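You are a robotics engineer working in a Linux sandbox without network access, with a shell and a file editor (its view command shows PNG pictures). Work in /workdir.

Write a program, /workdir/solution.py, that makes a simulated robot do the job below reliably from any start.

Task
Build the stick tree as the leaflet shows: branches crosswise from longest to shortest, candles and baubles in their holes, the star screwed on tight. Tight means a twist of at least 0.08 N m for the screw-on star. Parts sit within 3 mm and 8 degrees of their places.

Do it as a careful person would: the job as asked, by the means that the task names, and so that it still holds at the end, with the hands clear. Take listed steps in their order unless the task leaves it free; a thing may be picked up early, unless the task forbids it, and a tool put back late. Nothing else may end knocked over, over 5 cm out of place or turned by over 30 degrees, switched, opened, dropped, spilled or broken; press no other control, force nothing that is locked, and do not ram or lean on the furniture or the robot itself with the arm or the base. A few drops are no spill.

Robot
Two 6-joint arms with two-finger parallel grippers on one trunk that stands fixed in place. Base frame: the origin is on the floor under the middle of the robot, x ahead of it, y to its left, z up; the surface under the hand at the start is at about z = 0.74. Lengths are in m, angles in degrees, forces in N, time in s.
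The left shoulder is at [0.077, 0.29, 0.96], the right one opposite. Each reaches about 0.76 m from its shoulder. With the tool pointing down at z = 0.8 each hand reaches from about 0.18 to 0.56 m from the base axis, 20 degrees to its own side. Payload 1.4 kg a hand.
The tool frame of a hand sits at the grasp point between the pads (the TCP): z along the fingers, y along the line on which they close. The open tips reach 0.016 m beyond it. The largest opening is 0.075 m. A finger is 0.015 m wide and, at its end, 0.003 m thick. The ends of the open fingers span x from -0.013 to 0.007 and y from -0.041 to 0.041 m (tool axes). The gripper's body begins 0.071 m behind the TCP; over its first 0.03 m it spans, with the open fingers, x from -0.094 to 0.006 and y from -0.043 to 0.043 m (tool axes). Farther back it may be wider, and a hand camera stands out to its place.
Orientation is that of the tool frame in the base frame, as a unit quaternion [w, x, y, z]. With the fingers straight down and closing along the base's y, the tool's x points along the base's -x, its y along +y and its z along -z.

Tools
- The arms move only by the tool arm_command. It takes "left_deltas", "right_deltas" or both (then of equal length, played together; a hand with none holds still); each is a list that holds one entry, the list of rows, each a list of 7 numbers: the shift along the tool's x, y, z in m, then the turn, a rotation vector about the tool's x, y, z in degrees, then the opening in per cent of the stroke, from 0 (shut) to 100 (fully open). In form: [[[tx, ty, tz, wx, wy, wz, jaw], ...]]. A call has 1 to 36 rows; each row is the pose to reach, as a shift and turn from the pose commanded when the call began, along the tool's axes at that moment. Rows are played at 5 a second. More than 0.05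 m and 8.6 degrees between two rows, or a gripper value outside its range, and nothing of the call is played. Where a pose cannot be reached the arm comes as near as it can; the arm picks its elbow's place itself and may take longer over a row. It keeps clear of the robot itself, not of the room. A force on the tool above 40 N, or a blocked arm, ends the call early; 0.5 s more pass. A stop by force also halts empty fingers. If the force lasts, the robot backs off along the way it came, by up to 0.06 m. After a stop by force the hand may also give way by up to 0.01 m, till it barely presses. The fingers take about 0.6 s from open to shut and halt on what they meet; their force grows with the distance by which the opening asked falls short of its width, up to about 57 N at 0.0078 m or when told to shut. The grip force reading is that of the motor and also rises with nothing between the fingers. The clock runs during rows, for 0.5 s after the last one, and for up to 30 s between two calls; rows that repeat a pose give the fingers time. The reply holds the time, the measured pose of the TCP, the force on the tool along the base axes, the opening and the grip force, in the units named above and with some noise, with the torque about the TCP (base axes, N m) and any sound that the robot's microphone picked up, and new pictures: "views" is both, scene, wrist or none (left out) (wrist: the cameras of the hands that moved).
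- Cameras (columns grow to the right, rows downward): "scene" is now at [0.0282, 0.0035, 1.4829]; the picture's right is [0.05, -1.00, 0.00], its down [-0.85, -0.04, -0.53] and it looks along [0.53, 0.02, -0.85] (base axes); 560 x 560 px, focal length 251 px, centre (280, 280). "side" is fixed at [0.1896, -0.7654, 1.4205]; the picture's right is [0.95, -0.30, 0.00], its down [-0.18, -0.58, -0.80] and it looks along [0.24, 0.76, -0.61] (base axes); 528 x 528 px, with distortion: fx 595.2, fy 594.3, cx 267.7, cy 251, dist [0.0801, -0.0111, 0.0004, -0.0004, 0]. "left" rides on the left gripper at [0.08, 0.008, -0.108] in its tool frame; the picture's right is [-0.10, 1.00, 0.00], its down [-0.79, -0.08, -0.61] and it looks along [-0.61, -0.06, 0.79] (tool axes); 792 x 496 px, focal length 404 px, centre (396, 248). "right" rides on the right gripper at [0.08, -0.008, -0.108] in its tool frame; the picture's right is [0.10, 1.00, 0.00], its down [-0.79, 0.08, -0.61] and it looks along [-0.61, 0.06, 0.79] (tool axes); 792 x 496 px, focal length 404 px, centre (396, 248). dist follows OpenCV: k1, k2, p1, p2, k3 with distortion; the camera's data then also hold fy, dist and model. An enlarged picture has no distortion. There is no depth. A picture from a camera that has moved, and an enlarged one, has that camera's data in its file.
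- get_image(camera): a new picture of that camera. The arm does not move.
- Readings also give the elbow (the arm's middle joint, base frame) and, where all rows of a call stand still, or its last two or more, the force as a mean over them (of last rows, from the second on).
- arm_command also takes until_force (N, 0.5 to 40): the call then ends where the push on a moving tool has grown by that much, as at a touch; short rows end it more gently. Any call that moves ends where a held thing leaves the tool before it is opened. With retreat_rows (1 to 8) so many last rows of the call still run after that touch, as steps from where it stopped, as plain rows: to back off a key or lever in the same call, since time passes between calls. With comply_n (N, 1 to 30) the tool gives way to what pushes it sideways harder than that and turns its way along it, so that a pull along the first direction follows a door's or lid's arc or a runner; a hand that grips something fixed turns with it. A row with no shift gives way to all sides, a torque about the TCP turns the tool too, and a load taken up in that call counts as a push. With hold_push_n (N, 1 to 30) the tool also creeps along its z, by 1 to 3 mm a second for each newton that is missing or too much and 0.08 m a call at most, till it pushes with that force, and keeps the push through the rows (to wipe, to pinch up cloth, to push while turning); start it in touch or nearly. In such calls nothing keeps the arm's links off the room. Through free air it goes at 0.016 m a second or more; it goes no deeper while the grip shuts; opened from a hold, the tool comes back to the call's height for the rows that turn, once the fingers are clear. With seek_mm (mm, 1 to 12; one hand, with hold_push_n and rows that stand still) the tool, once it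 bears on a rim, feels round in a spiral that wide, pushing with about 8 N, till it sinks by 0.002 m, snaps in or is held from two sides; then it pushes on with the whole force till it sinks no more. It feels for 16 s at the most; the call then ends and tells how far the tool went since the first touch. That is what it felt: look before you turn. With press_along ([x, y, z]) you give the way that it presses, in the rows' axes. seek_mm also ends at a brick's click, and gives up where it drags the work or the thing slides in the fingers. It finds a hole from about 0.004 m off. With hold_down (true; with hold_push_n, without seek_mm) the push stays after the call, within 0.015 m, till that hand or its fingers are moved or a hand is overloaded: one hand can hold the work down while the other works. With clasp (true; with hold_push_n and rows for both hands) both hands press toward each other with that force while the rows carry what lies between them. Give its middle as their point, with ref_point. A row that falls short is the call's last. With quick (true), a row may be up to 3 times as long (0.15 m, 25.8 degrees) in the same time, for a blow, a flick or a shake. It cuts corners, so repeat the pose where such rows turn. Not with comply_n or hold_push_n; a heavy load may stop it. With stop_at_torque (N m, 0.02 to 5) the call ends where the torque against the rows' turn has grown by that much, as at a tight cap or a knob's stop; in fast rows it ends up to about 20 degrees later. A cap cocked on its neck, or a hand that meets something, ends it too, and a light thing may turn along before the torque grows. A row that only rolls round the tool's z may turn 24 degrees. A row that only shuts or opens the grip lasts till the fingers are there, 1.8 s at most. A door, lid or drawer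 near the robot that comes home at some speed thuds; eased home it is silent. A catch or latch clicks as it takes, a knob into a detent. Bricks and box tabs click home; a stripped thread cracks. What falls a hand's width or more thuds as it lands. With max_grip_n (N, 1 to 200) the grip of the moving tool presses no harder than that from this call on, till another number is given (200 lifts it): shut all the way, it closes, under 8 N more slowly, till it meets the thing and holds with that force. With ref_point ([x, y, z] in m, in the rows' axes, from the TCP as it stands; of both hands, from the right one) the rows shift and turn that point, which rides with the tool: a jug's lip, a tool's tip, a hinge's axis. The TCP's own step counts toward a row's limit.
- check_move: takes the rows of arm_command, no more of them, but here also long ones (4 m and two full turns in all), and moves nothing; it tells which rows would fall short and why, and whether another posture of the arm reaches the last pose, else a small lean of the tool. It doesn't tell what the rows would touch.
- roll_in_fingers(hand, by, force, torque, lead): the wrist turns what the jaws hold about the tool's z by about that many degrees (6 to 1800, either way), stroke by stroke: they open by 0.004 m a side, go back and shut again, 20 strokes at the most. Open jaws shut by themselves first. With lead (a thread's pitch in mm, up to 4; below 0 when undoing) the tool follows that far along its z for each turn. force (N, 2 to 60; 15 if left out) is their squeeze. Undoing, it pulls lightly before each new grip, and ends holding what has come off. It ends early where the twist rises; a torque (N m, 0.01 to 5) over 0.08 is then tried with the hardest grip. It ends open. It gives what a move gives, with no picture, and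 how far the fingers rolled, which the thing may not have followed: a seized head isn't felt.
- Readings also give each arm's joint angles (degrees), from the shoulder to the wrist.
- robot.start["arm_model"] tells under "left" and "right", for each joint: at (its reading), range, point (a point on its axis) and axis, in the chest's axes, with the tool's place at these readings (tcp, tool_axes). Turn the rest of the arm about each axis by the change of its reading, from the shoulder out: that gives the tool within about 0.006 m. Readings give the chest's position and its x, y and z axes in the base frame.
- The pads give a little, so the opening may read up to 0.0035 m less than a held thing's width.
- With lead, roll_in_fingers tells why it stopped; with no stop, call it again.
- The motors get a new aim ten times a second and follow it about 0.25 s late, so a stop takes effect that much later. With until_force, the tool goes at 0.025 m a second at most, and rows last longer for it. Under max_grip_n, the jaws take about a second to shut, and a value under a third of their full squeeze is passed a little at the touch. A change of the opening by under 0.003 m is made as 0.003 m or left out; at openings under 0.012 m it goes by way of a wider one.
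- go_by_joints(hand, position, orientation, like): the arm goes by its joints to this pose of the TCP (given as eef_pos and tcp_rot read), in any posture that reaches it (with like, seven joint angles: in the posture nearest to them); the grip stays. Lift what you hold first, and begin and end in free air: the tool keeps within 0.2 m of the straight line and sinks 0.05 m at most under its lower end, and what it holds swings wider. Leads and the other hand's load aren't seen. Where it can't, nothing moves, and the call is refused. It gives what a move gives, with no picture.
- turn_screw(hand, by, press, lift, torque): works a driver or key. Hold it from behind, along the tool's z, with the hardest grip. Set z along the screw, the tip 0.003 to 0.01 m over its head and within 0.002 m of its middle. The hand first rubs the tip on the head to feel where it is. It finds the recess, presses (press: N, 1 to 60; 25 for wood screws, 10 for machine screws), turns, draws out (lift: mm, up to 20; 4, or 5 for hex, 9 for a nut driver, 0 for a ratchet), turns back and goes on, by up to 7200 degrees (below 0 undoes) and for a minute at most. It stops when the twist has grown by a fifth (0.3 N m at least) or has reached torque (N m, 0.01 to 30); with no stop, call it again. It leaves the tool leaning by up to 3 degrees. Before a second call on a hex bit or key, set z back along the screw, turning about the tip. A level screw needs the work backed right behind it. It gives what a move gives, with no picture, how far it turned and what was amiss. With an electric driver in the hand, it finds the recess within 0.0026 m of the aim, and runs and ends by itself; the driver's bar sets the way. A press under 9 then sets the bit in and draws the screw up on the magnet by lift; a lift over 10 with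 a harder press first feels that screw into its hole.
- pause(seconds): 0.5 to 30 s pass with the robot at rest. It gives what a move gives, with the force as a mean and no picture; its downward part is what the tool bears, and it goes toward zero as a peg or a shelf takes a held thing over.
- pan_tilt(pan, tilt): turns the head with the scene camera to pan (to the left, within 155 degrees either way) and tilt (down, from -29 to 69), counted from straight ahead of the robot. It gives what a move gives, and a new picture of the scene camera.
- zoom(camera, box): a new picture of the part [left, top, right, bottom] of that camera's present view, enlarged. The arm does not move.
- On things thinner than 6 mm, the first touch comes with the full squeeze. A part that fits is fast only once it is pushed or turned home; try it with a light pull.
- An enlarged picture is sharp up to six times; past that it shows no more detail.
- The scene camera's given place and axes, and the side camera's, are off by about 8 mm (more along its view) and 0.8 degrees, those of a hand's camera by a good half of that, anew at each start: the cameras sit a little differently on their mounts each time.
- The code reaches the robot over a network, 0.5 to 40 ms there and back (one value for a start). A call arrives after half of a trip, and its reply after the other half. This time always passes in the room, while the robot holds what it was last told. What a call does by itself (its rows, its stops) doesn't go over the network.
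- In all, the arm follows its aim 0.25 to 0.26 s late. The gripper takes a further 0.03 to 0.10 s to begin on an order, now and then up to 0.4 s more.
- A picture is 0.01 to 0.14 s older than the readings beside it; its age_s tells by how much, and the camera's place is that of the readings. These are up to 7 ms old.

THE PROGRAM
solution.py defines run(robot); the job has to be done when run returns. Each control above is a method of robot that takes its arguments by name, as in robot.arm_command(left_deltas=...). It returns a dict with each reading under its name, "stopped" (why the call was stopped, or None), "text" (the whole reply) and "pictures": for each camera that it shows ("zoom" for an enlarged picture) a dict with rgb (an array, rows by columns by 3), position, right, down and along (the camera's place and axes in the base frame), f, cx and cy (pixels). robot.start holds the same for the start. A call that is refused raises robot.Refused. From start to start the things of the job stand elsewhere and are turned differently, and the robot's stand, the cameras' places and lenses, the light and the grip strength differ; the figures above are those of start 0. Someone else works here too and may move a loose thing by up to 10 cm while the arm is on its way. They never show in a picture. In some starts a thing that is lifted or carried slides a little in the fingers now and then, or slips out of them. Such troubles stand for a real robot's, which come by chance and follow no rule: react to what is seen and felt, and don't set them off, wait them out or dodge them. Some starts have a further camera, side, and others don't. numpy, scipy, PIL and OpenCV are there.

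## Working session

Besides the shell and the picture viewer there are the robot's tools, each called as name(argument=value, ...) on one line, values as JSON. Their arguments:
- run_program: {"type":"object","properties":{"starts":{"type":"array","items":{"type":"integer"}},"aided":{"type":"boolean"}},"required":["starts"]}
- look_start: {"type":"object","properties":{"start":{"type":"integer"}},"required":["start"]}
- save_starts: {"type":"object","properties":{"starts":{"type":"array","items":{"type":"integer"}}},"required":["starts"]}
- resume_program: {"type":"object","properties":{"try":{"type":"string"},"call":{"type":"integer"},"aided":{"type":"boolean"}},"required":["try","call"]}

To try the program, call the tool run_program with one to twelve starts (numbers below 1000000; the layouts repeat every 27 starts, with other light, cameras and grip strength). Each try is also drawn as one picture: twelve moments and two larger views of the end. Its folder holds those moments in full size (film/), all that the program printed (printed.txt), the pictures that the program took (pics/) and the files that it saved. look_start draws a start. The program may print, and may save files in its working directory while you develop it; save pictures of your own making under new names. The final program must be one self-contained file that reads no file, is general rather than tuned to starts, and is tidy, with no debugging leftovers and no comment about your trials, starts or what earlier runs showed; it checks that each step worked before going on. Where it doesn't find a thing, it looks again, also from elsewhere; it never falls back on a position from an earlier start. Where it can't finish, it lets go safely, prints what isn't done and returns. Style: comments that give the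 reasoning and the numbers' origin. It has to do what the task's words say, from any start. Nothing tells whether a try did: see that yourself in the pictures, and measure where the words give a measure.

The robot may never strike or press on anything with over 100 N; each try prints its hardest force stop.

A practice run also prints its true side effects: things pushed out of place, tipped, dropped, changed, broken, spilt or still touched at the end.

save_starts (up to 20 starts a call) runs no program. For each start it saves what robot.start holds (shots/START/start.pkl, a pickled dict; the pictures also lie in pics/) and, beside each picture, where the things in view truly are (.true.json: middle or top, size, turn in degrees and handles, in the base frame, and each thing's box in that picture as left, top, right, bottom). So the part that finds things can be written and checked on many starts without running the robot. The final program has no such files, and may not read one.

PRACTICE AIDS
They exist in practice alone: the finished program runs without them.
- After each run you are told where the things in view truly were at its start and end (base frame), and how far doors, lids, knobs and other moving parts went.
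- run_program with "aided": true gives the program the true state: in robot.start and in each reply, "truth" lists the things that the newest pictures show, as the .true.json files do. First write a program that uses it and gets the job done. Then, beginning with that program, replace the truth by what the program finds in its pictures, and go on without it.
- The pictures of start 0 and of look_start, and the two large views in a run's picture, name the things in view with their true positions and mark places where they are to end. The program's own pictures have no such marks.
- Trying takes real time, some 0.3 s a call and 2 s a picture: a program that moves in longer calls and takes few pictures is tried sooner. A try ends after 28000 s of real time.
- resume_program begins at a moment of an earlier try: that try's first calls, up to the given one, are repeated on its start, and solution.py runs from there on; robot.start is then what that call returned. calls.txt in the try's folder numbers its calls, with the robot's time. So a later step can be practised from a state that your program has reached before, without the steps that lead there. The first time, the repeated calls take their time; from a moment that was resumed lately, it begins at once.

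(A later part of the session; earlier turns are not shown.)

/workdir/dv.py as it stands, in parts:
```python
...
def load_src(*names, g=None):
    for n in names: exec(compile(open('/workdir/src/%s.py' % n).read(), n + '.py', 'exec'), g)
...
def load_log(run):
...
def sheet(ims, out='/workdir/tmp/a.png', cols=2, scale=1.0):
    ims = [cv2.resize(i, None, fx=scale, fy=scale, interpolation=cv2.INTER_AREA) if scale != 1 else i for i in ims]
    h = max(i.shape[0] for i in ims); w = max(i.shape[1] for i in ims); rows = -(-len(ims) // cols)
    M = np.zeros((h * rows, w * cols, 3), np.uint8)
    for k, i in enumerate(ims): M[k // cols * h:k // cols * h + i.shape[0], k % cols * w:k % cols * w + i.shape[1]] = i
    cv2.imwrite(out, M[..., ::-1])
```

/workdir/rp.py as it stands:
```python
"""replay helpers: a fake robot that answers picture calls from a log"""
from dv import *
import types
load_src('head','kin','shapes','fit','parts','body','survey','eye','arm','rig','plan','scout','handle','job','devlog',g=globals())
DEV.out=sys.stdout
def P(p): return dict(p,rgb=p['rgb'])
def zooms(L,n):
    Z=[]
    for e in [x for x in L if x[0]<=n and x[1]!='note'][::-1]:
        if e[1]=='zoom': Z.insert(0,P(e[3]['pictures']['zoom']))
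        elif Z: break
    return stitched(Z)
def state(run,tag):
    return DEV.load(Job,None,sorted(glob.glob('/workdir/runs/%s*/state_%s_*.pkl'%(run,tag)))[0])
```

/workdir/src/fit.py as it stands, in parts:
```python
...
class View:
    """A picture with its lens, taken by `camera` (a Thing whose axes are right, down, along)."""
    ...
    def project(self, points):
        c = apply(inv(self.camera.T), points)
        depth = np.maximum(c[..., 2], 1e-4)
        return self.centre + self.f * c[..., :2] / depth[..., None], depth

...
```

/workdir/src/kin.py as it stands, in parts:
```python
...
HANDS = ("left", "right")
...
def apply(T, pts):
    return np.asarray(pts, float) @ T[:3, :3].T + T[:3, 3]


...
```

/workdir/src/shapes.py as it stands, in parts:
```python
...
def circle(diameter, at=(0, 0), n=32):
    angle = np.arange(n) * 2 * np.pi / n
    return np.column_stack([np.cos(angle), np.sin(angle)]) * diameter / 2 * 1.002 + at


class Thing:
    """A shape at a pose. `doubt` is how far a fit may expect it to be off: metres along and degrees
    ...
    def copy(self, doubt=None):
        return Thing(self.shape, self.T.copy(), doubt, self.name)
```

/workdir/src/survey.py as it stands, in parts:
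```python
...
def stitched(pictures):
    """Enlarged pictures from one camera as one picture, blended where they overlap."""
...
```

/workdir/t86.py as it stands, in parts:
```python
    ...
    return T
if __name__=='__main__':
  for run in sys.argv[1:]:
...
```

```bash
cd /workdir && cat src/survey.py
```

```text
# ---------------------------------------------------------------- finding the parts

BOARD_TOP = 0.749  # the task gives the table at 0.74; the arms' calibration takes up any difference


def stitched(pictures):
    """Enlarged pictures from one camera as one picture, blended where they overlap."""
    f = pictures[0]["f"]
    spans = np.array([[-p["cx"], -p["cy"], p["rgb"].shape[1] - p["cx"], p["rgb"].shape[0] - p["cy"]]
                      for p in pictures]) * [[f / p["f"]] for p in pictures]
    corner = spans[:, :2].min(0)
    size = tuple(int(v) for v in spans[:, 2:].max(0) - corner)
    total = np.zeros((size[1], size[0], 4), np.float32)
    for picture, span in zip(pictures, spans):
        ramps = [np.minimum(np.arange(1, n + 1), np.arange(n, 0, -1)) for n in picture["rgb"].shape[:2]]
        weight = np.outer(*ramps).astype(np.float32)[..., None]
        k = f / picture["f"]
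        move = np.column_stack([k * np.eye(2), span[:2] - corner + (k - 1) / 2])
        total += cv2.warpAffine(np.dstack([picture["rgb"] * weight, weight]), move, size)
    rgb = np.rint(total[..., :3] / np.maximum(total[..., 3:], 1e-6)).astype(np.uint8)
    return dict(pictures[0], rgb=rgb, cx=-corner[0], cy=-corner[1])


def patches(mask, least):
    """The pixels (column, row) of each connected patch with at least so many, largest first."""
    count, labels, stats, _ = cv2.connectedComponentsWithStats(mask.astype(np.uint8))
    found = []
    for i in sorted(range(1, count), key=lambda i: -stats[i, 4]):
        x, y, w, h, area = stats[i]
        if area >= least:
            found.append(np.argwhere(labels[y:y + h, x:x + w] == i)[:, ::-1] + (x, y))
    return found


def silhouettes(view, things, grow=0):
    """The pixels that the things cover."""
    mask = np.zeros(view.rgb.shape[:2], np.uint8)
    for thing in things:
        for corners in thing.shape.corners:
            uv, depth = view.project(apply(thing.T, corners))
            if depth.min() > 0.02:
                cv2.fillConvexPoly(mask, cv2.convexHull(np.rint(uv).astype(np.int32)), 1)
    return cv2.dilate(mask, np.ones((2 * grow + 1,) * 2, np.uint8)) > 0


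def agreement(traces):
    """The share of all the traces' points that lie on a clear colour step."""
    weights = [t.weight.sum() for t in traces]
    return float(np.dot(weights, [t.agreement() for t in traces]) / max(sum(weights), 8))


def showed(thing):
    """Whether the last look showed a part where it is thought to be. A bauble has few points, and gleams."""
    return thing.score > (0.55 if thing.name == "bauble" else 0.65)


def undecided(thing):
    """Whether the views so far leave it open if a bauble stands or lies. One clear view gives some 30 votes."""
    most = max(thing.votes.values(), default=0)
    return thing.found_from is not None and len({(tilt > 0, floor) for (tilt, _, floor), votes in thing.votes.items() if votes > most - 20}) != 1


def stands_out(view, tone, by):
    """Where a tone (0-255) is greater than in the 12 cm round about."""
    tone, half = np.clip(tone, 0, 255).astype(np.uint8), view.pixels(0.06, view.camera.p * (1, 1, 0) + BOARD_TOP * UP)
    return tone > cv2.medianBlur(tone, 2 * min(half, 120) + 1) + float(by)


def best_fit(views, guesses, others, search, keep=3):
    """The guess that suits the views best once it is fitted, with its agreement."""
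    if len(guesses) > keep:
        def promise(guess):
            traces = [Trace(view, guess, others, max(4, view.pixels(search / 2, guess.p)), 5) for view in views]
            return sum(t.weight.sum() * t.best_shift(1)[1] for t in traces if t.n) / max(8, sum(t.weight.sum() for t in traces))
        guesses = sorted(guesses, key=promise, reverse=True)[:keep]
    scores = []
    for guess in guesses:
        before, pairs = guess.T, [(view, guess) for view in views]
        scores.append(agreement(fit(pairs, others, search, (3, 2, 1.2), 5)) - 0.006 * surprise(guess, before))
    return guesses[int(np.argmax(scores))], max(scores)


def find_foot(view):
    """The foot's pose from the red patch that comes nearest to its plate's size, or None."""
    found = []
    for pixels in patches(paint_match(view.soft, "red") > 0.5, 100):
        (x, y), sides, angle = cv2.minAreaRect(view.on_level(pixels, BOARD_TOP + 0.018)[:, :2].astype(np.float32))
        found.append((abs(np.array(sides) - 0.118).max(), pose(rot_z(wrap(angle, 90)), (x, y, BOARD_TOP))))
    misfit, T = min(found, key=lambda f: f[0], default=(1, None))
    return T if misfit < 0.025 else None


def find_leaflet(view, frame):
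    """The leaflet, at the pose behind the board where its outline is whitest inside against outside."""
    corners = leaflet_card(np.eye(4)).shape.corners[0][:4]
    rim = np.vstack([np.linspace(a, b, 12)[1:-1] for a, b in zip(corners, np.roll(corners, -1, 0))])
    inward = 0.04 * (corners.mean(0) - rim)
    places = np.array([(x, y, -BOARD_HEIGHT) for x in np.arange(0.15, 0.38, 0.005) for y in np.arange(-0.3, 0.4, 0.007)])
    found = []
    for yaw in np.arange(-30, 31, 1.5):
        points = apply(frame, places[:, None, None] + np.stack([rim + inward, rim - inward], 1) @ rot_z(yaw).T)
        white = view.colours(view.project(points)[0]) @ (-1, 0, 2)
        merit = np.tanh((white[..., 0] - white[..., 1]) / 60).sum(1)
        found.append((merit.max(), pose(rot_z(yaw), places[merit.argmax()])))
    return leaflet_card(frame @ max(found, key=lambda f: f[0])[1])


class Bench:
    """All that is known of the table: what is fixed, the loose parts and the parts that are built in."""

    def __init__(self, frame):
        self.frame = frame
        self.fixed = fixtures(frame)
        self.room = [surroundings(frame), robot_stand()]
        self.foot = part("foot", frame.copy(), None)
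        self.loose, self.built, self.phantoms = [], [], []  # phantoms looked like parts, but not from close by
        # With their margin, ways through free air keep over the height of a lying part, in case one is not known.
        self.carpet = Thing(Shape().box((1.2, 3.0), -0.3, 0.014, (0.385, 0)), frame)

    def things(self, but=()):
        return [t for t in self.fixed + [self.foot] + self.built + self.loose if not any(t is b for b in but)]

    def floor(self, p):
        """The height of the board or table under a point."""
        x, y, _ = apply(inv(self.frame), p)
        return BOARD_TOP if -0.170 < x < 0.149 and abs(y) < 0.4 else BOARD_TOP - BOARD_HEIGHT

    def on_floor(self, view, uv, height):
        """Where a sight line is `height` above the board or table."""
        return view.on_level(uv, self.floor(view.on_level(uv, BOARD_TOP + height)) + height)

    def on_table(self, p):
        x, y, _ = apply(inv(self.frame), p)
        return -0.26 < x < 0.45 and abs(y) < 0.75

    def rack_holes(self):
        """Each hole's rack, and the pose of an ornament in it."""
        return [(rack, rack.T @ pose(None, (0, y, RACK_HEIGHT - STEM_LENGTH)))
                for rack in self.fixed if rack.name == "rack" for y in RACK_HOLES]

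    def unexplained(self, view, mask, least, covers):
        """Patches in a mask, of at least `least` square metres, that no known thing accounts for."""
        found = []
        for pixels in patches(mask & ~silhouettes(view, [t for t in self.things() if t.name != "board"], 2), 12):
            p = view.on_level(pixels.mean(0), BOARD_TOP + 0.01)
            area = len(pixels) * (np.linalg.norm(p - view.camera.p) / view.f) ** 2
            ahead = (p - view.camera.p) @ view.camera.T[:3, 2] > 0
            if ahead and area > least and self.on_table(p) and not hidden(view.camera.p, p[None], covers, 0)[0]:
                found.append((pixels, area))
        return found

    def branch_guesses(self, view, names, covers):
        """For each square hole in green, and each green patch, the branches that could lie there."""
        for pixels, _ in self.unexplained(view, paint_match(view.soft, "green") > 0.5, 4e-4, covers):
            mask = np.zeros(view.rgb.shape[:2], np.uint8)
            mask[pixels[:, 1], pixels[:, 0]] = 1
            filled = np.zeros_like(mask)
            cv2.drawContours(filled, cv2.findContours(mask, cv2.RETR_EXTERNAL, cv2.CHAIN_APPROX_SIMPLE)[0], -1, 1, -1)
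            scale = view.f / np.linalg.norm(view.on_level(pixels.mean(0), BOARD_TOP) - view.camera.p)
            dark = (filled > 0) & (view.soft[..., 1] < 0.5 * np.percentile(view.soft[mask > 0, 1], 70))
            holes = [h.mean(0) for h in patches(dark, 6e-5 * scale ** 2) if np.ptp(h, axis=0).max() < 0.024 * scale]
            for seed, height in [(h, BRANCH_HEIGHT) for h in holes] + [(pixels.mean(0), 0.013)]:
                # Its heading is the one along which a strip stays green farthest to both sides.
                p = view.on_level(seed, BOARD_TOP + height)
                yaws, steps = np.radians(np.arange(0, 180, 1.5)), np.arange(-0.14, 0.1401, 0.002)
                along = np.column_stack([np.cos(yaws), np.sin(yaws), 0 * yaws])[:, None, None]
                strip = p + along * steps[:, None, None] + np.cross(UP, along) * np.array([-0.009, 0.009])[:, None]
                uv = np.clip(np.rint(view.project(strip)[0]).astype(int), 0, view.size - 1)
                green = filled[uv[..., 1], uv[..., 0]].all(2)
                reach = np.array([side[:, len(steps) // 2:].cumprod(1).sum(1) for side in (green, green[:, ::-1])])
                best = np.flatnonzero(reach.sum(0) >= reach.sum(0).max() - 2)
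                yaw = np.degrees(np.angle(np.exp(2j * yaws[best]).sum()) / 2)
                lengths = 0.004 * reach[:, best].max(1) - 0.006
                rolls = (0,) if height == BRANCH_HEIGHT else (0, np.pi / 2)
                yield [part(name, pose(rot_z(yaw) @ rot([roll, 0, 0]), (*p[:2], BOARD_TOP + 0.009)))
                       for name in names for roll in rolls if abs(SHAPES[name].length - lengths).min() < 0.02]

    def postures(self, eye, ball):
        """The baubles whose ball is on the line from `eye` to `ball`, by tilt, heading and floor. One stands on its
        stem, or lies with the stem any way round: on the floor, or in the air, as the ball is not quite round."""
        found, near = {}, 0.005 * np.array([(1, 1, 0), (-1, -1, 0)])
        ways = (0, 360, BALL_CENTRE), (75, 12, BALL_RADIUS), (112, 15, 0.009), (158, 45, 0.009)
        for (tilt, step, height), floor in itertools.product(ways, (BOARD_TOP - BOARD_HEIGHT, BOARD_TOP)):
            p = eye + (ball - eye) * (floor + height - eye[2]) / (ball[2] - eye[2])
            for yaw in range(0, 360, step) if floor in map(self.floor, p + near) else ():
                R = rot_z(yaw) @ rot([0, np.radians(tilt), 0])
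                found[tilt, yaw, floor] = part("bauble", pose(R, p - BALL_CENTRE * R[:, 2]), FOUND_LYING if tilt else FOUND)
        return found

    def weigh_postures(self, view, bauble, covers):
        """One view may show neither a bauble's thin stem nor how high its ball is, so the views vote on its posture."""
        guesses, others = self.postures(bauble.found_from, apply(bauble.T, BALL_CENTRE * UP)), self.things([bauble]) + covers
        millimetre, votes = 0.001 * view.f / np.linalg.norm(bauble.p - view.camera.p), {}
        for key, guess in guesses.items():
            trace = Trace(view, guess, others, 3 + int(3 * millimetre), 2 * millimetre)
            # Stray edges give a share of about 0.2.
            votes[key] = trace.n and (trace.best_shift(1 + int(millimetre))[1] - 0.2) * trace.weight.sum()
        if max(votes.values(), default=0) > 3:
            # Most baubles stand, and a shadow may pass for a stem.
            bauble.votes = {key: 0.9 * bauble.votes.get(key, 0) + votes[key] + 6 * guess.T[2, 2] for key, guess in guesses.items()}
            best = guesses[max(votes, key=bauble.votes.get)]
            if best.T[:3, 2] @ bauble.T[:3, 2] < 0.95 or gap(best.T, bauble.T)[0] > 0.006:
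                bauble.score = agreement(fit([(view, best)], others, 0.003, (2, 1.2), 4))
                bauble.T, bauble.doubt = best.T, FOUND

    def guesses(self, view, kind, names, covers):
        """Groups of poses, each group for one place where a part of this kind may be."""
        yellow = view.soft[..., :2].min(2) - view.soft[..., 2]
        if kind == "branch":
            yield from self.branch_guesses(view, names, covers)
        elif kind == "rod":
            yield [part(kind, self.fixed[0].T.copy(), SEATED)]
        elif kind == "candle":
            yield from ([part(kind, T, SEATED)] for _, T in self.rack_holes())
        elif kind == "lying rod":
            for mask in stands_out(view, yellow, 12), stands_out(view, 255 - view.soft[..., 1], 25):  # its top, and its shade
                for pixels, _ in self.unexplained(view, mask, 6e-4, covers):
                    points = view.on_level(pixels, self.on_floor(view, pixels.mean(0), ROD_WIDTH / 2)[2])
                    _, spread, axes = np.linalg.svd(np.cov(points.T))
                    if 0.03 ** 2 < spread[0] < 0.08 ** 2 and spread[1] < 0.01 ** 2:
                        yield [part("rod", pose(rot_z(heading(along)) @ LYING, points.mean(0) - back * along))
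                               for along in (axes[0], -axes[0]) for back in np.arange(0.06, 0.15, 0.008)]
        elif kind == "lying candle":
            grey = 255 * view.soft.min(2) / (view.soft.max(2) + 20)
            for pixels, area in self.unexplained(view, stands_out(view, grey, 30), 1.5e-4, covers):
                p, turns = self.on_floor(view, pixels.mean(0), CANDLE_WIDTH / 2), [rot_z(yaw) @ LYING for yaw in range(0, 360, 10)]
                if area < 9e-4:
                    yield [part("candle", pose(R, p - 0.031 * R[:, 2])) for R in turns]
        elif kind == "bauble":
            for pixels, area in self.unexplained(view, paint_match(view.soft, "red") > 0.5, 0.4e-4, covers):
                if area < 6e-4:
                    bauble = part(kind, pose(None, self.on_floor(view, pixels.mean(0), BALL_CENTRE) - BALL_CENTRE * UP))
                    fit([(view, bauble)], self.things() + covers, 0.007, (2, 1.2), 4)
                    bauble.found_from = view.camera.p
                    self.weigh_postures(view, bauble, covers)
                    yield [bauble]
        elif kind == "star":
            # In bright light the star is as pale as the wood, but always yellower than what is round it.
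            for pixels, area in self.unexplained(view, stands_out(view, yellow, 22), 4e-4, covers):
                p = self.on_floor(view, pixels.mean(0), 0.010) - 0.004 * UP
                turns = [rot_z(yaw) @ LYING @ rot_z(90) for yaw in range(0, 360, 12)]
                if area < 25e-4:
                    yield [part(kind, pose(R, p - 0.032 * R[:, 2])) for R in turns]

    def find_tree(self, view, covers, least=0.002):
        """Follow the foot, with all that is built on it, if it has gone farther than `least`. Returns the fit's score."""
        tries = []
        for search, turn in ((0.004, 0), (0.004, -8), (0.03, 0), (0.03, -25), (0.03, 25), (0.11, 0)):
            move = turned(np.eye(4), np.radians(turn) * UP, self.foot.p)
            foot = part("foot", move @ self.foot.T, ((search, search, 0.0001), (0.02, 0.02, 5)))
            riders = [Thing(t.shape, move @ t.T, carrier=foot) for t in self.built]
            tries.append((agreement(fit([(view, foot)], riders + self.fixed + covers, search, (5, 3, 2, 1.2), 5)), foot.T))
            if tries[-1][0] > 0.7:
                break
        score, T = max(tries, key=lambda t: t[0])
        far, turn = gap(T, self.foot.T)
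        if score > 0.45 and max(far, turn / 1000) > least:  # a degree moves its edges by a millimetre
            for thing in self.built:
                thing.T, thing.doubt = T @ inv(self.foot.T) @ thing.T, TOUCHED
            self.foot.T, self.foot.doubt = T, SLID
        return score

    def look_over(self, view, wanted, covers):
        """Bring the parts up to date from a view. `wanted` names all that should lie about."""
        covers = covers + self.room[1:]
        self.find_tree(view, covers)
        for thing in list(self.loose):
            trace, = fit([(view, thing.copy(NUDGED))], self.things([thing]) + covers, 0, (1.5,), 5)
            if trace.n > 0.4 * trace.expected > 0 and trace.agreement() < (0.45 if thing.name == "bauble" else 0.7):
                self.loose.remove(thing)
        self.find_parts(view, wanted, covers, 0.45)

    def find_parts(self, view, wanted, covers, least):
        """Add those of the wanted parts that a view shows with a score of at least `least`."""
        for kind in ("branch", "star", "rod", "candle", "bauble", "lying rod", "lying candle"):
            for _ in range(2):  # a part that lies against another shows better once that one is known
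                missing = [name for name in self.missing(wanted) if name.startswith(kind.split()[-1])]
                groups = self.guesses(view, kind, sorted(set(missing)), covers) if missing else ()
                found = [best_fit([view], group, self.things() + covers, 0.004, 4) for group in groups if group]
                for thing, score in sorted(found, key=lambda f: -f[1]):
                    doubted = any(t.name == thing.name and gap(t.T, thing.T)[0] < 0.03 for t in self.phantoms)
                    if score > (0.8 if doubted else 0.7 if "lying" in kind else least) and thing.name in missing and not self.taken(thing):
                        thing.score = score
                        self.loose.append(thing)
                        missing.remove(thing.name)

    def missing(self, wanted):
        return list((Counter(wanted) - Counter(t.name for t in self.loose)).elements())

    def taken(self, thing):
        """Whether another part already fills this one's middle."""
        middle = np.append(apply(thing.T, thing.shape.beads[:, :3].mean(0)), 0)[None]
        return bool(self.loose + self.built) and Solids(self.loose + self.built).gap(middle) < 0.001
```

```bash
cd /workdir && export OMP_NUM_THREADS=1; cat lk.py; cat > t90.py <<'EOF'
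from rp import *
ims=[]
for run in sys.argv[1:]:
    L=load_log(run); n=max(e[0] for e in L if e[1]=='zoom' and e[0]<25); job=state(run,'awake'); v=View(zooms(L,n),job.head.copy())
    im=zooms(L,n)['rgb'].copy()
    for t in job.bench.loose:
        if t.name=='bauble':
            uv=v.project([apply(t.T,(0,0,.0217))])[0][0]; cv2.circle(im,tuple(uv.astype(int)),22,(0,255,255),2)
    uv=v.project([(0.2,0.55,0.75),(0.75,-0.6,0.75),(0.15,-0.6,.75),(0.75,0.55,.75)])[0]
    x0,y0=np.maximum(uv.min(0),0).astype(int); x1,y1=uv.max(0).astype(int)
    im=im[y0:y1,x0:x1]; ims.append(cv2.resize(im,(1200,int(1200*im.shape[0]/im.shape[1])),interpolation=cv2.INTER_AREA))
cv2.imwrite('tmp/a.png',np.vstack(ims)[:,:,::-1])
EOF
python t90.py 028_start28 028_start44 028_start46
```

```text
"""lk.py RUN scale cols n[:cam[:x0,y0,x1,y1]] ...  overlay of the look that ended at call n (cam = index of view); prefix r = raw"""
from dv import *
load_src('head','kin','shapes','fit','parts','body','survey',g=globals())
L=load_log(sys.argv[1]); scale=float(sys.argv[2]); cols=int(sys.argv[3]); ims=[]
def look_pictures(L,n):
    i=[k for k,e in enumerate(L) if e[1]=='note' and e[2]['tag']=='look' and e[0]==n][0]; rec=L[i][2]; out=[]
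    for name,pts,T in rec['views']:
        if name in HANDS: p=[e for e in L[:i] if name in (e[3].get('pictures') or {})][-1][3]['pictures'][name]; p=dict(p,rgb=p['rgb'])
        else:
            Z=[]
            for e in L[:i][::-1]:
                if e[1]=='zoom': Z.insert(0,dict(e[3]['pictures']['zoom'],rgb=e[3]['pictures']['zoom']['rgb']))
                elif Z: break
            p=stitched(Z)
        out.append((name,p,pts,T))
    return out,rec
for a in sys.argv[4:]:
    raw=a[0]=='r'; a=a.lstrip('r').split(':'); V,rec=look_pictures(L,int(a[0]))
    for k,(name,p,pts,T) in enumerate(V):
        if len(a)>1 and a[1] and int(a[1])!=k: continue
        box=list(map(int,a[2].split(','))) if len(a)>2 else [0,0,p['rgb'].shape[1],p['rgb'].shape[0]]
        im=cv2.resize(p['rgb'][box[1]:box[3],box[0]:box[2]],None,fx=scale,fy=scale,interpolation=cv2.INTER_CUBIC if scale>1 else cv2.INTER_AREA).copy()
        for u,v,g in [] if raw else pts: cv2.circle(im,(int(((u-box[0]+.5)*scale-.5)*16),int(((v-box[1]+.5)*scale-.5)*16)),16,(0,255,255) if g else (255,0,255),-1,cv2.LINE_AA,4)
        cv2.putText(im,'%s %s'%(a[0],name),(4,16),0,0.55,(255,255,0),2); ims.append(im)
sheet(ims,cols=cols)
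```

View /workdir/tmp/a.png

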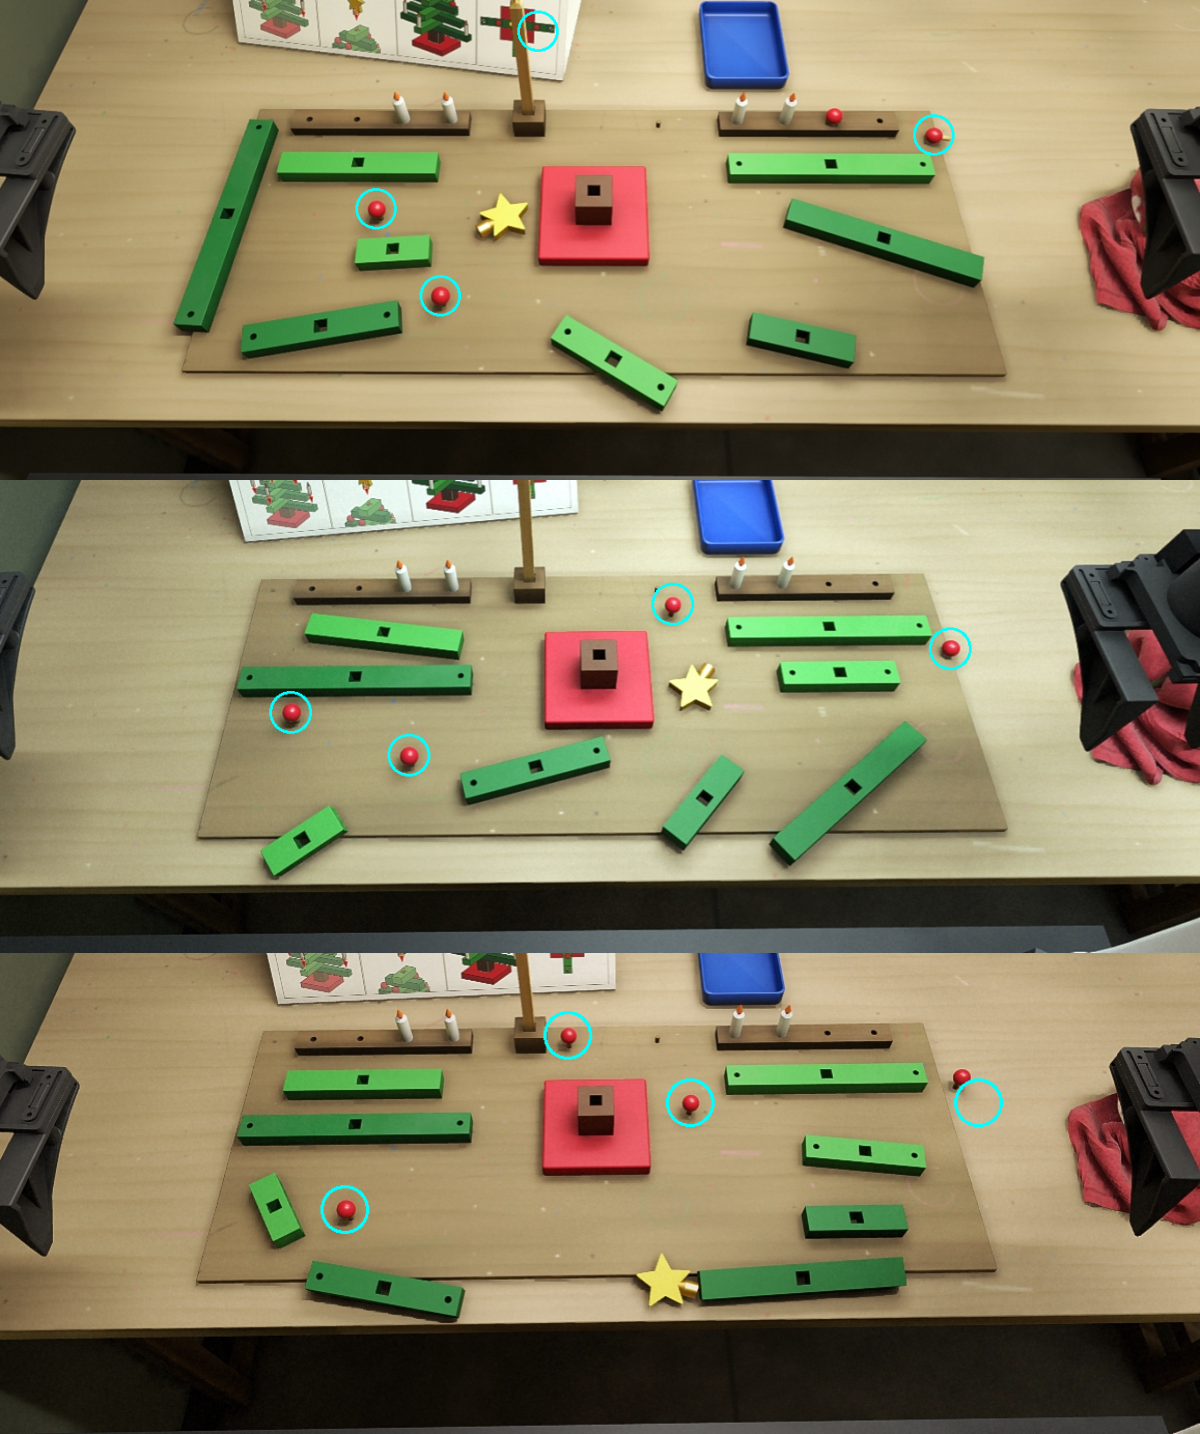

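```bash
cd /workdir && cat src/rig.py
```

```text
# ---------------------------------------------------------------- moving and looking


# How far a held part may lie from where it was last seen, in the tool's axes: the pads keep it centred and aligned.
GRIPPED = ((0.0015, 0.0005, 0.0015), (1, 2, 1))
SLIDING = ((0.005, 0.0005, 0.005), (1.5, 5, 1.5))
ROLLING = ((0.005, 0.002, 0.005), 5)
ROUGH = 0.003  # an arm's model that is less sure than this needs a wide search in the picture


class Trouble(Exception):
    """A step did not go as it was planned."""


def in_axes(R, covariance):
    """A covariance of shift and turn, turned by R."""
    M = np.kron(np.eye(2), R)
    return M @ doubt_matrix(covariance) @ M.T


class Rig:
    """The robot, with what is known of its arms and of the table."""

    def __init__(self, robot):
        self.robot = robot
        self.arms = {hand: Arm(hand, robot.start) for hand in HANDS}
        self.rng = np.random.default_rng(1)
        self.bench = self.head = self.head_lens = self.views = None

    def other(self, arm):
        return self.arms[OTHER[arm.hand]]

    def note(self, reply, moved=None, path=()):
        for arm in self.arms.values():
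            if arm.hand + "_eef_pos" in reply:
                arm.moved(list(path) if arm is moved else [], read_angles(reply, arm.hand))
                arm.opening = max(0.0, reply[arm.hand + "_gripper_width"])
        return reply

    def anchor(self, arm, aim):
        """Rows count from the commanded pose, which only this call sets outright."""
        T = forward(arm.hand, np.clip(aim, JOINT_LOW + 0.01, JOINT_HIGH - 0.01))
        x, y, z, w = Rotation.from_matrix(T[:3, :3]).as_quat().tolist()
        self.note(self.robot.go_by_joints(hand=arm.hand, position=T[:3, 3].tolist(), orientation=[w, x, y, z]))
        arm.aim, arm.adrift = inverse(arm.hand, T), False

    def play(self, arm, aims, jaw=None, **options):
        """Command these motor angles, a row each."""
        arm.jaw = arm.jaw if jaw is None else min(jaw, FULL_OPENING)
        rows, last = [], arm.aim
        for aim in aims:
            aim = np.clip(aim, JOINT_LOW + 0.003, JOINT_HIGH - 0.003)
            far, turn = gap(forward(arm.hand, last), forward(arm.hand, aim))
            n = 1 + int(max(far / 0.047, turn / 8.0))  # under the limits for a row
            rows += [last + (aim - last) * (i + 1) / n for i in range(n)]
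            last = aim
        for chunk in (rows[i:i + 36] for i in range(0, len(rows), 36)):
            back, deltas, path = inv(forward(arm.hand, arm.aim)), [], [arm.read]
            down, up = (arm.lead(going, chunk[-1]) for going in (-1, 1))
            for aim in chunk:
                D = back @ forward(arm.hand, aim)
                deltas.append([*D[:3, 3].tolist(), *np.degrees(rotvec(D[:3, :3])).tolist(), 100 * arm.jaw / FULL_OPENING])
                path.append(np.clip(path[-1], aim - up, aim - down))
            reply = self.robot.arm_command(**{arm.hand + "_deltas": [deltas]}, **options)
            # Over a long way the rows tell best how a joint came to rest; over a short one the readings do.
            path = np.where(np.ptp(path, axis=0) > 0.02, np.array(path) - path[-1] + read_angles(reply, arm.hand), arm.read)
            self.note(reply, arm, path)
            arm.body_margin += 0.003 * ("robot's body" in reply["text"])
            arm.aim = chunk[-1]
            self.check(reply)
        return reply

    def check(self, reply):
        """A call that ends early leaves both arms commanded to about where they are."""
        cut_short = reply["stopped"] or "out of reach" in reply["text"]
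        for arm in self.arms.values() if cut_short else ():
            arm.aim, arm.adrift = arm.read.copy(), True
        for arm in self.arms.values():
            if arm.held and arm.opening < 0.003:  # no part is thinner than its stem, 6 mm
                name, arm.held = arm.held.name, None
                raise Trouble(f"the {name} slipped out of the fingers")
        if cut_short:
            raise Trouble(reply["stopped"] or "an arm fell short")

    def glide(self, arm, path, free=True, **options):
        """Follow true joint angles, a row each, with the command leading each joint by its lag. The wrist is slow
        and needs two more rows at the end. A move that is `free` of all touch shows how large the lags are."""
        start, *path = map(arm.motors, [arm.q] + path)
        turning, going, aims, steps = start, np.zeros(6), [], np.diff([start] + path, axis=0)
        for q, step in zip(path, steps):
            way = np.sign(q - turning) * (abs(q - turning) > 0.002)
            going = np.where(way != 0, way, going)
            turning = np.where((q - turning) * going > 0, q, turning)
            aims.append(q - arm.model[LASH] * np.where(going != 0, going, arm.lash) + arm.lead(going, q, step))
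        reply = self.play(arm, aims + 2 * aims[-1:], **options)
        if free:
            # A joint that had hardly any way to go at the end may not have moved at all.
            run_up = ((path[-1] - np.array([start] + path)[-5:]) * going).max(0)
            going = going * (run_up > 1.5 * np.sqrt(np.diag(arm.scatter(arm.read))))
            arm.lash = np.where(going != 0, going, arm.lash)
            arm.learn_lag(going, abs(arm.read - start).max(), steps[-1])
        return reply

    def obstacles(self, arm, but=()):
        return Solids(self.bench.things(but) + self.bench.room, self.other(arm).beads())

    def travel(self, arm, goal, jaw=None):
        """Go through free air to true joint angles, the slower the closer things are."""
        solids = Solids(self.bench.things() + self.bench.room + [self.bench.carpet], self.other(arm).beads())
        carried = arm.carried(None if jaw is None else max(jaw, arm.opening))
        way = None
        for margin, tries in () if goal is None else ((0.022, 120), (0.01, 300), (0.004, 600)):
            way = way or find_way(arm, carried, goal, solids, margin + arm.unsure, tries, self.rng)
        if way is None:
            raise Trouble(f"no free way for the {arm.hand} arm")
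        path, step = [], 0.008
        for a, b in zip(way, way[1:]):
            s = 0.0
            while s < 1:
                beads = arm.beads(a + s * (b - a), carried)
                rate = max(100 * np.linalg.norm(arm.beads(a + (s + 0.01) * (b - a), carried) - beads, axis=1).max(), 1e-6)
                step = min(0.045, step + 0.015, 0.006 + 0.6 * max(solids.gap(beads), 0), 0.01 + 0.5 * (1 - s) * rate)
                s = min(1.0, s + step / rate)
                path.append(a + s * (b - a))
        self.glide(arm, path, jaw=jaw)
        DEV.say('travel', arm.hand, len(path), 'rows, miss', (difference(arm.tool(), arm.tool(goal))[:3] * 1000).round(1), np.degrees(arm.q - goal).round(2), arm.held and arm.held.name)

    def line(self, arm, T, step=0.01, **options):
        """Take the tool straight to a pose."""
        start = arm.tool()
        far, turn = gap(start, T)
        n = 1 + int(max(far, turn / 400) / step)
        path = [arm.solve_near(blend(start, T, (i + 1) / n)) for i in range(n)]
        if min(arm.room(q) for q in path) < -5:
            raise Trouble(f"a straight way is out of the {arm.hand} arm's reach")
        return self.glide(arm, path, **options)

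    def run_up(self, arm, q, away=UP):
        """A small step back from joint angles q, toward `away`, from which every joint has a way to go.

        Each command lands with a scatter that the joints share. It cancels at the tool only if all of them
        move; with one of them stuck, the others put the tool some millimetres off."""
        J = jacobian(arm.hand, q)
        steps = np.random.default_rng(0).normal(size=(3000, 6)) * (1, 1, 1, 2, 2, 2) + (*away, 0, 0, 0)
        backs = steps @ np.linalg.pinv(J, 0.01).T
        backs *= (2.2 * np.sqrt(np.diag(arm.scatter(q))) / abs(backs)).max(1, keepdims=True)
        steps = backs @ J.T
        along = np.maximum(steps[:, :3] @ away, 0.001)
        aside = np.linalg.norm(steps[:, :3] - along[:, None] * away, axis=1)
        return backs[np.argmin(aside + 0.25 * along + 0.05 * np.linalg.norm(steps[:, 3:], axis=1))]

    def settle(self, arm, T, point=(0, 0, 0), within=(0.001, 0.001, 0.001), tries=6, away=UP):
        """Bring a point of the tool to where it is at pose T, by the readings, in as many short run-ups as
        it takes. Returns what is still missing."""
        q = arm.solve_near(T, point)
        if arm.room(q) < -5:
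            raise Trouble(f"a pose is out of the {arm.hand} arm's reach")
        back = q + self.run_up(arm, q, away)
        for attempt in range(tries + 1):
            miss = apply(T, point) - apply(arm.tool(), point)
            DEV.say('   settle', (miss * 1000).round(1), 'back', (difference(arm.tool(back), T)[:3] * 1000).round(1) if not attempt else '')
            blocked = attempt > 0 and miss @ away < -0.008
            if attempt == tries or blocked or (abs(miss) < within).all() and gap(arm.tool(q), arm.tool())[1] < 1.2:
                return miss
            self.glide(arm, [back, back, q])

    def set_jaw(self, arm, *openings, **options):
        """Take the jaws through these openings, a row each."""
        rows = [[0, 0, 0, 0, 0, 0, 100 * min(1.0, max(0.0, opening / FULL_OPENING))] for opening in openings]
        arm.jaw = rows[-1][6] / 100 * FULL_OPENING
        self.check(self.note(self.robot.arm_command(**{arm.hand + "_deltas": [rows]}, **options)))

    def covers(self, cameras=None):
        """The arms as what hides things. Each goes along with its camera, if that is among `cameras`."""
        covers = []
        for arm in self.arms.values():
            beads, camera = arm.beads(carried=arm.carried(held=False)), (cameras or {}).get(arm.hand)
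            covers.append(Cover(moved_beads(camera.T @ inv(arm.tool() @ arm.mount), beads) if camera else beads, 0.002, camera))
        return covers

    def hand_picture(self, arm):
        picture = self.robot.get_image(camera=arm.hand)["pictures"][arm.hand]
        arm.moved([], nearest_angles(arm.hand, told_pose(picture) @ inv(arm.told_mount), arm.read))
        return picture

    def head_view(self, points, size=None):
        """An enlarged picture from the head that holds the points, stitched from several if need be."""
        f, centre, width = self.head_lens
        local = apply(inv(self.head.T), points)
        uv = centre + f * local[:, :2] / local[:, 2:]
        size = size or int(np.clip(np.ptp(uv, axis=0).max(), width / 6 + 1, width))
        edges = []
        for low, high in zip(np.clip(uv.min(0), 0, width), np.clip(uv.max(0), 0, width)):
            n = max(1, int(np.ceil((high - low - 12) / (size - 10))))
            starts = np.linspace(low, high - size, n) if n > 1 else np.array([(low + high - size) / 2])
            edges.append(np.clip(starts, 0, width - size).astype(int).tolist())
        pictures = [self.robot.zoom(camera="scene", box=[x, y, x + size, y + size])["pictures"]["zoom"]
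                    for x, y in itertools.product(*edges)]
        return View(stitched(pictures), self.head)

    def find_held(self, arm, views, others):
        """A part may have slid between the pads, and pivoted about the line on which they close; a ball may also
        have swung sideways. Another pose than the known one has to explain some edge points more."""
        tool, views, ball = arm.tool(), [view.fixed() for view in views], arm.held.name == "bauble"
        about = apply(arm.grip, BALL_CENTRE * UP) if ball else 0.008 * UP

        def tried(grip, doubt, search, cost):
            guess = Thing(arm.held.shape, tool @ grip, in_axes(tool[:3, :3], doubt))
            traces = fit([(view, guess) for view in views], others, search, (3, 2, 1.2), 5)
            return sum(t.weight.sum() for t in traces) * (agreement(traces) - 0.3) - cost, agreement(traces), guess.T

        def promise(turn):
            guess = Thing(arm.held.shape, tool @ turned(arm.grip, turn, about))
            traces = [Trace(view, guess, others, 3 + view.pixels(0.006, guess.p), 5) for view in views]
            return sum(t.weight.sum() * (t.best_shift(2)[1] - 0.2) for t in traces if t.n) - 3 * np.linalg.norm(turn)

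        found = [tried(arm.grip, GRIPPED, 0, 0)]
        if found[0][1] < 0.82:
            turns = np.radians(list(itertools.product((0, 11, -11, 22, -22) if ball else (0,), (0, 7, -7, 15, -15, 25, -25, 40, -40), (0,))))
            found += [tried(turned(arm.grip, turn, about), ROLLING if ball else SLIDING, 0.008, 2 + 5 * np.linalg.norm(turn))
                      for turn in sorted(turns, key=promise)[-4:]]
        best = max(found, key=lambda f: f[0])
        DEV.say('   held', arm.held.name, np.round([f[:2] for f in found], 2).tolist(), (difference(inv(tool) @ best[2], arm.grip) * 1000).round(1))
        return best[2]

    def find_camera(self, arm, picture):
        """Fit an arm's model to a picture while it is still rough, from several starts within its doubt."""
        found = []
        for attempt in range(8):
            camera = arm.camera()
            camera.T = displaced(camera.T, self.rng.multivariate_normal(np.zeros(6), camera.doubt) * (attempt > 0))
            view, things = View(picture, camera), [t.copy(t.doubt) for t in self.bench.things()]
            traces = fit([(view, t) for t in things if view.shows(t)], self.covers({arm.hand: camera}), None, (5, 4, 2, 1.2))
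            found.append((agreement(traces), camera))
            if found[-1][0] > 0.85:
                break
        score, camera = max(found, key=lambda f: f[0])
        DEV.say('   camera', arm.hand, np.round([f[0] for f in found], 2), 'unsure %.1f' % (1000 * arm.unsure))
        if score > 0.7:
            arm.learn(camera)

    def look(self, arms, head_at=None):
        """Fit all that the hands' cameras show, and the head's around `head_at`: the arms' models, the parts and
        what is held are brought up to date. Returns whether the pictures agreed well enough for that."""
        pictures = [self.hand_picture(arm) for arm in arms]
        for arm, picture in zip(arms, pictures):
            if arm.unsure > ROUGH:
                self.find_camera(arm, picture)
        cameras = {hand: arm.camera() for hand, arm in self.arms.items()}
        views = [View(picture, cameras[arm.hand]) for arm, picture in zip(arms, pictures)]
        if head_at is not None:
            views.append(self.head_view(head_at + 0.1 * np.array([(0, -1, 0.3), (0, 1, -1)])))
        self.views, holders = views, [arm for arm in self.arms.values() if arm.held]
        covers = self.covers(cameras) + self.bench.room[1:]
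        for arm in holders:
            arm.held.T = self.find_held(arm, views, self.bench.things() + covers)
            arm.held.carrier, arm.held.doubt = cameras[arm.hand], in_axes(arm.tool()[:3, :3], GRIPPED)
        things = self.bench.things() + [arm.held for arm in holders]
        before = [t.T for t in things]
        pairs = [(view, t) for view in views for t in things if view.shows(t)]
        traces = fit(pairs, things + covers, None, (3, 1.8, 1.2))
        lost = [arm for arm, view in zip(arms, views)
                if agreement([t for t in traces if t.view is view]) < (0.7 if arm.unsure > ROUGH else 0.5)]
        for arm in lost:
            arm.doubt = arm.doubt + 0.01 * MODEL_DOUBT * (arm.unsure < 2 * ROUGH)
        trusted = not lost
        for thing, T in zip(things, before):
            own = [t for t in traces if t.thing is thing]
            thing.seen, thing.score = sum(t.n for t in own), agreement(own)
            if thing.carrier is None and thing.doubt is not None:
                if surprise(thing, T) > 25:
                    thing.score = 0.0
                if trusted and showed(thing):
                    thing.doubt = thing.covariance + doubt_matrix(FLAT_DRIFT if thing is self.bench.foot else DRIFT)
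                else:
                    thing.T = T
        for arm in holders:
            if arm.held.score > 0.4:
                arm.grip = arm.mount @ inv(cameras[arm.hand].T) @ arm.held.T
            arm.held.carrier = None
        for arm in arms if trusted else ():
            if hasattr(cameras[arm.hand], "covariance"):
                arm.learn(cameras[arm.hand])
        for view, thing in pairs if trusted else ():
            if thing.found_from is not None and (undecided(thing) or thing.score < 0.8) and gap(view.camera.T, thing.T)[0] < 0.4:
                self.bench.weigh_postures(view.fixed(), thing, covers + [arm.held for arm in holders])
        DEV.look(self, views, traces)
        return trusted
```

```bash
cd /workdir && export OMP_NUM_THREADS=1; cat > lc.py <<'EOF'
"""lc.py RUN x,y,z half scale cols n...  crops round a world point from every view of the looks ending at calls n (or a-b range)"""
from dv import *
load_src('head','kin','shapes','fit','parts','body','survey',g=globals())
def look_pictures(L,i):
    rec=L[i][2]; out=[]
    for name,pts,T in rec['views']:
        if name in HANDS: p=[e for e in L[:i] if name in (e[3].get('pictures') or {})][-1][3]['pictures'][name]; p=dict(p,rgb=p['rgb'])
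        else:
            Z=[]
            for e in L[:i][::-1]:
                if e[1]=='zoom': Z.insert(0,dict(e[3]['pictures']['zoom'],rgb=e[3]['pictures']['zoom']['rgb']))
                elif Z: break
            p=stitched(Z)
        out.append((name,p,pts,T))
    return out,rec
def crops(run,P,half,scale,args):
    L=load_log(run); ims=[]
    for a in args:
        raw=a[0]=='r'; a=a.lstrip('r').split('-'); lo,hi=int(a[0]),int(a[-1])
        for i,e in enumerate(L):
            if e[1]=='note' and e[2]['tag']=='look' and lo<=e[0]<=hi:
                V,rec=look_pictures(L,i)
                for name,p,pts,T in V:
                    v=View(p,Thing(None,T)); uv,d=v.project([P]); u0,v0=uv[0]
                    if d[0]<0 or not(0<u0<v.size[0] and 0<v0<v.size[1]): continue
                    h=half if half>1 else half*v.f/d[0]; k=scale if half>1 else scale/2/h; n=int(2*h*k) if half>1 else int(scale)
                    im=cv2.warpAffine(p['rgb'],np.array([[k,0,-(u0-h)*k],[0,k,-(v0-h)*k]]),(n,n),flags=cv2.INTER_CUBIC)
                    for u,w,g in [] if raw else pts: cv2.circle(im,(int((u-u0+h)*k*16),int((w-v0+h)*k*16)),16,(0,255,255) if g else (255,0,255),-1,cv2.LINE_AA,4)
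                    cv2.putText(im,'%s %s'%(e[0],name),(4,16),0,0.5,(255,255,0),2); ims.append(im)
    return ims
if __name__=='__main__':
    sheet(crops(sys.argv[1],list(map(float,sys.argv[2].split(','))),float(sys.argv[3]),float(sys.argv[4]),sys.argv[6:]),cols=int(sys.argv[5]))
EOF
cat > t91.py <<'EOF'
from lc import *
ims=crops('028_start46',(0.53,-0.415,0.76),0.05,200,['0-60'])+crops('028_start44',(0.485,-0.44,0.76),0.04,200,['46-49'])+crops('028_start36',(0.434,-0.467,0.75),0.04,200,['51-57'])+crops('028_start51',(0.29,0.205,0.75),0.04,200,['49-55'])
sheet(ims,cols=6)
L=load_log('028_start46')
for e in L:
    if e[1]=='note':
        for n,T,seen,score in e[2]['things']:
            if n=='bauble' and T[1,3]<-0.35: print(e[0],T[:3,3].round(3),T[2,2].round(2),seen,round(score,2))
EOF
python t91.py; grep survey runs/028_start46/dev.txt | grep -o "('bauble[^)]*)"
```

```text
14 [ 0.509 -0.423  0.744] 0.99 13 0.58
26 [ 0.509 -0.423  0.744] 0.99 14 0.0
35 [ 0.509 -0.423  0.744] 0.99 15 0.0
46 [ 0.509 -0.423  0.744] 0.99 21 0.08
49 [ 0.509 -0.423  0.744] 0.99 18 0.09
52 [ 0.509 -0.423  0.744] 0.99 20 0.0
('bauble', [0.546, -0.416, 0.739])
('bauble', [0.599, 0.035, 0.748])
('bauble', [0.504, -0.102, 0.748])
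('bauble', [0.373, 0.256, 0.748])
```

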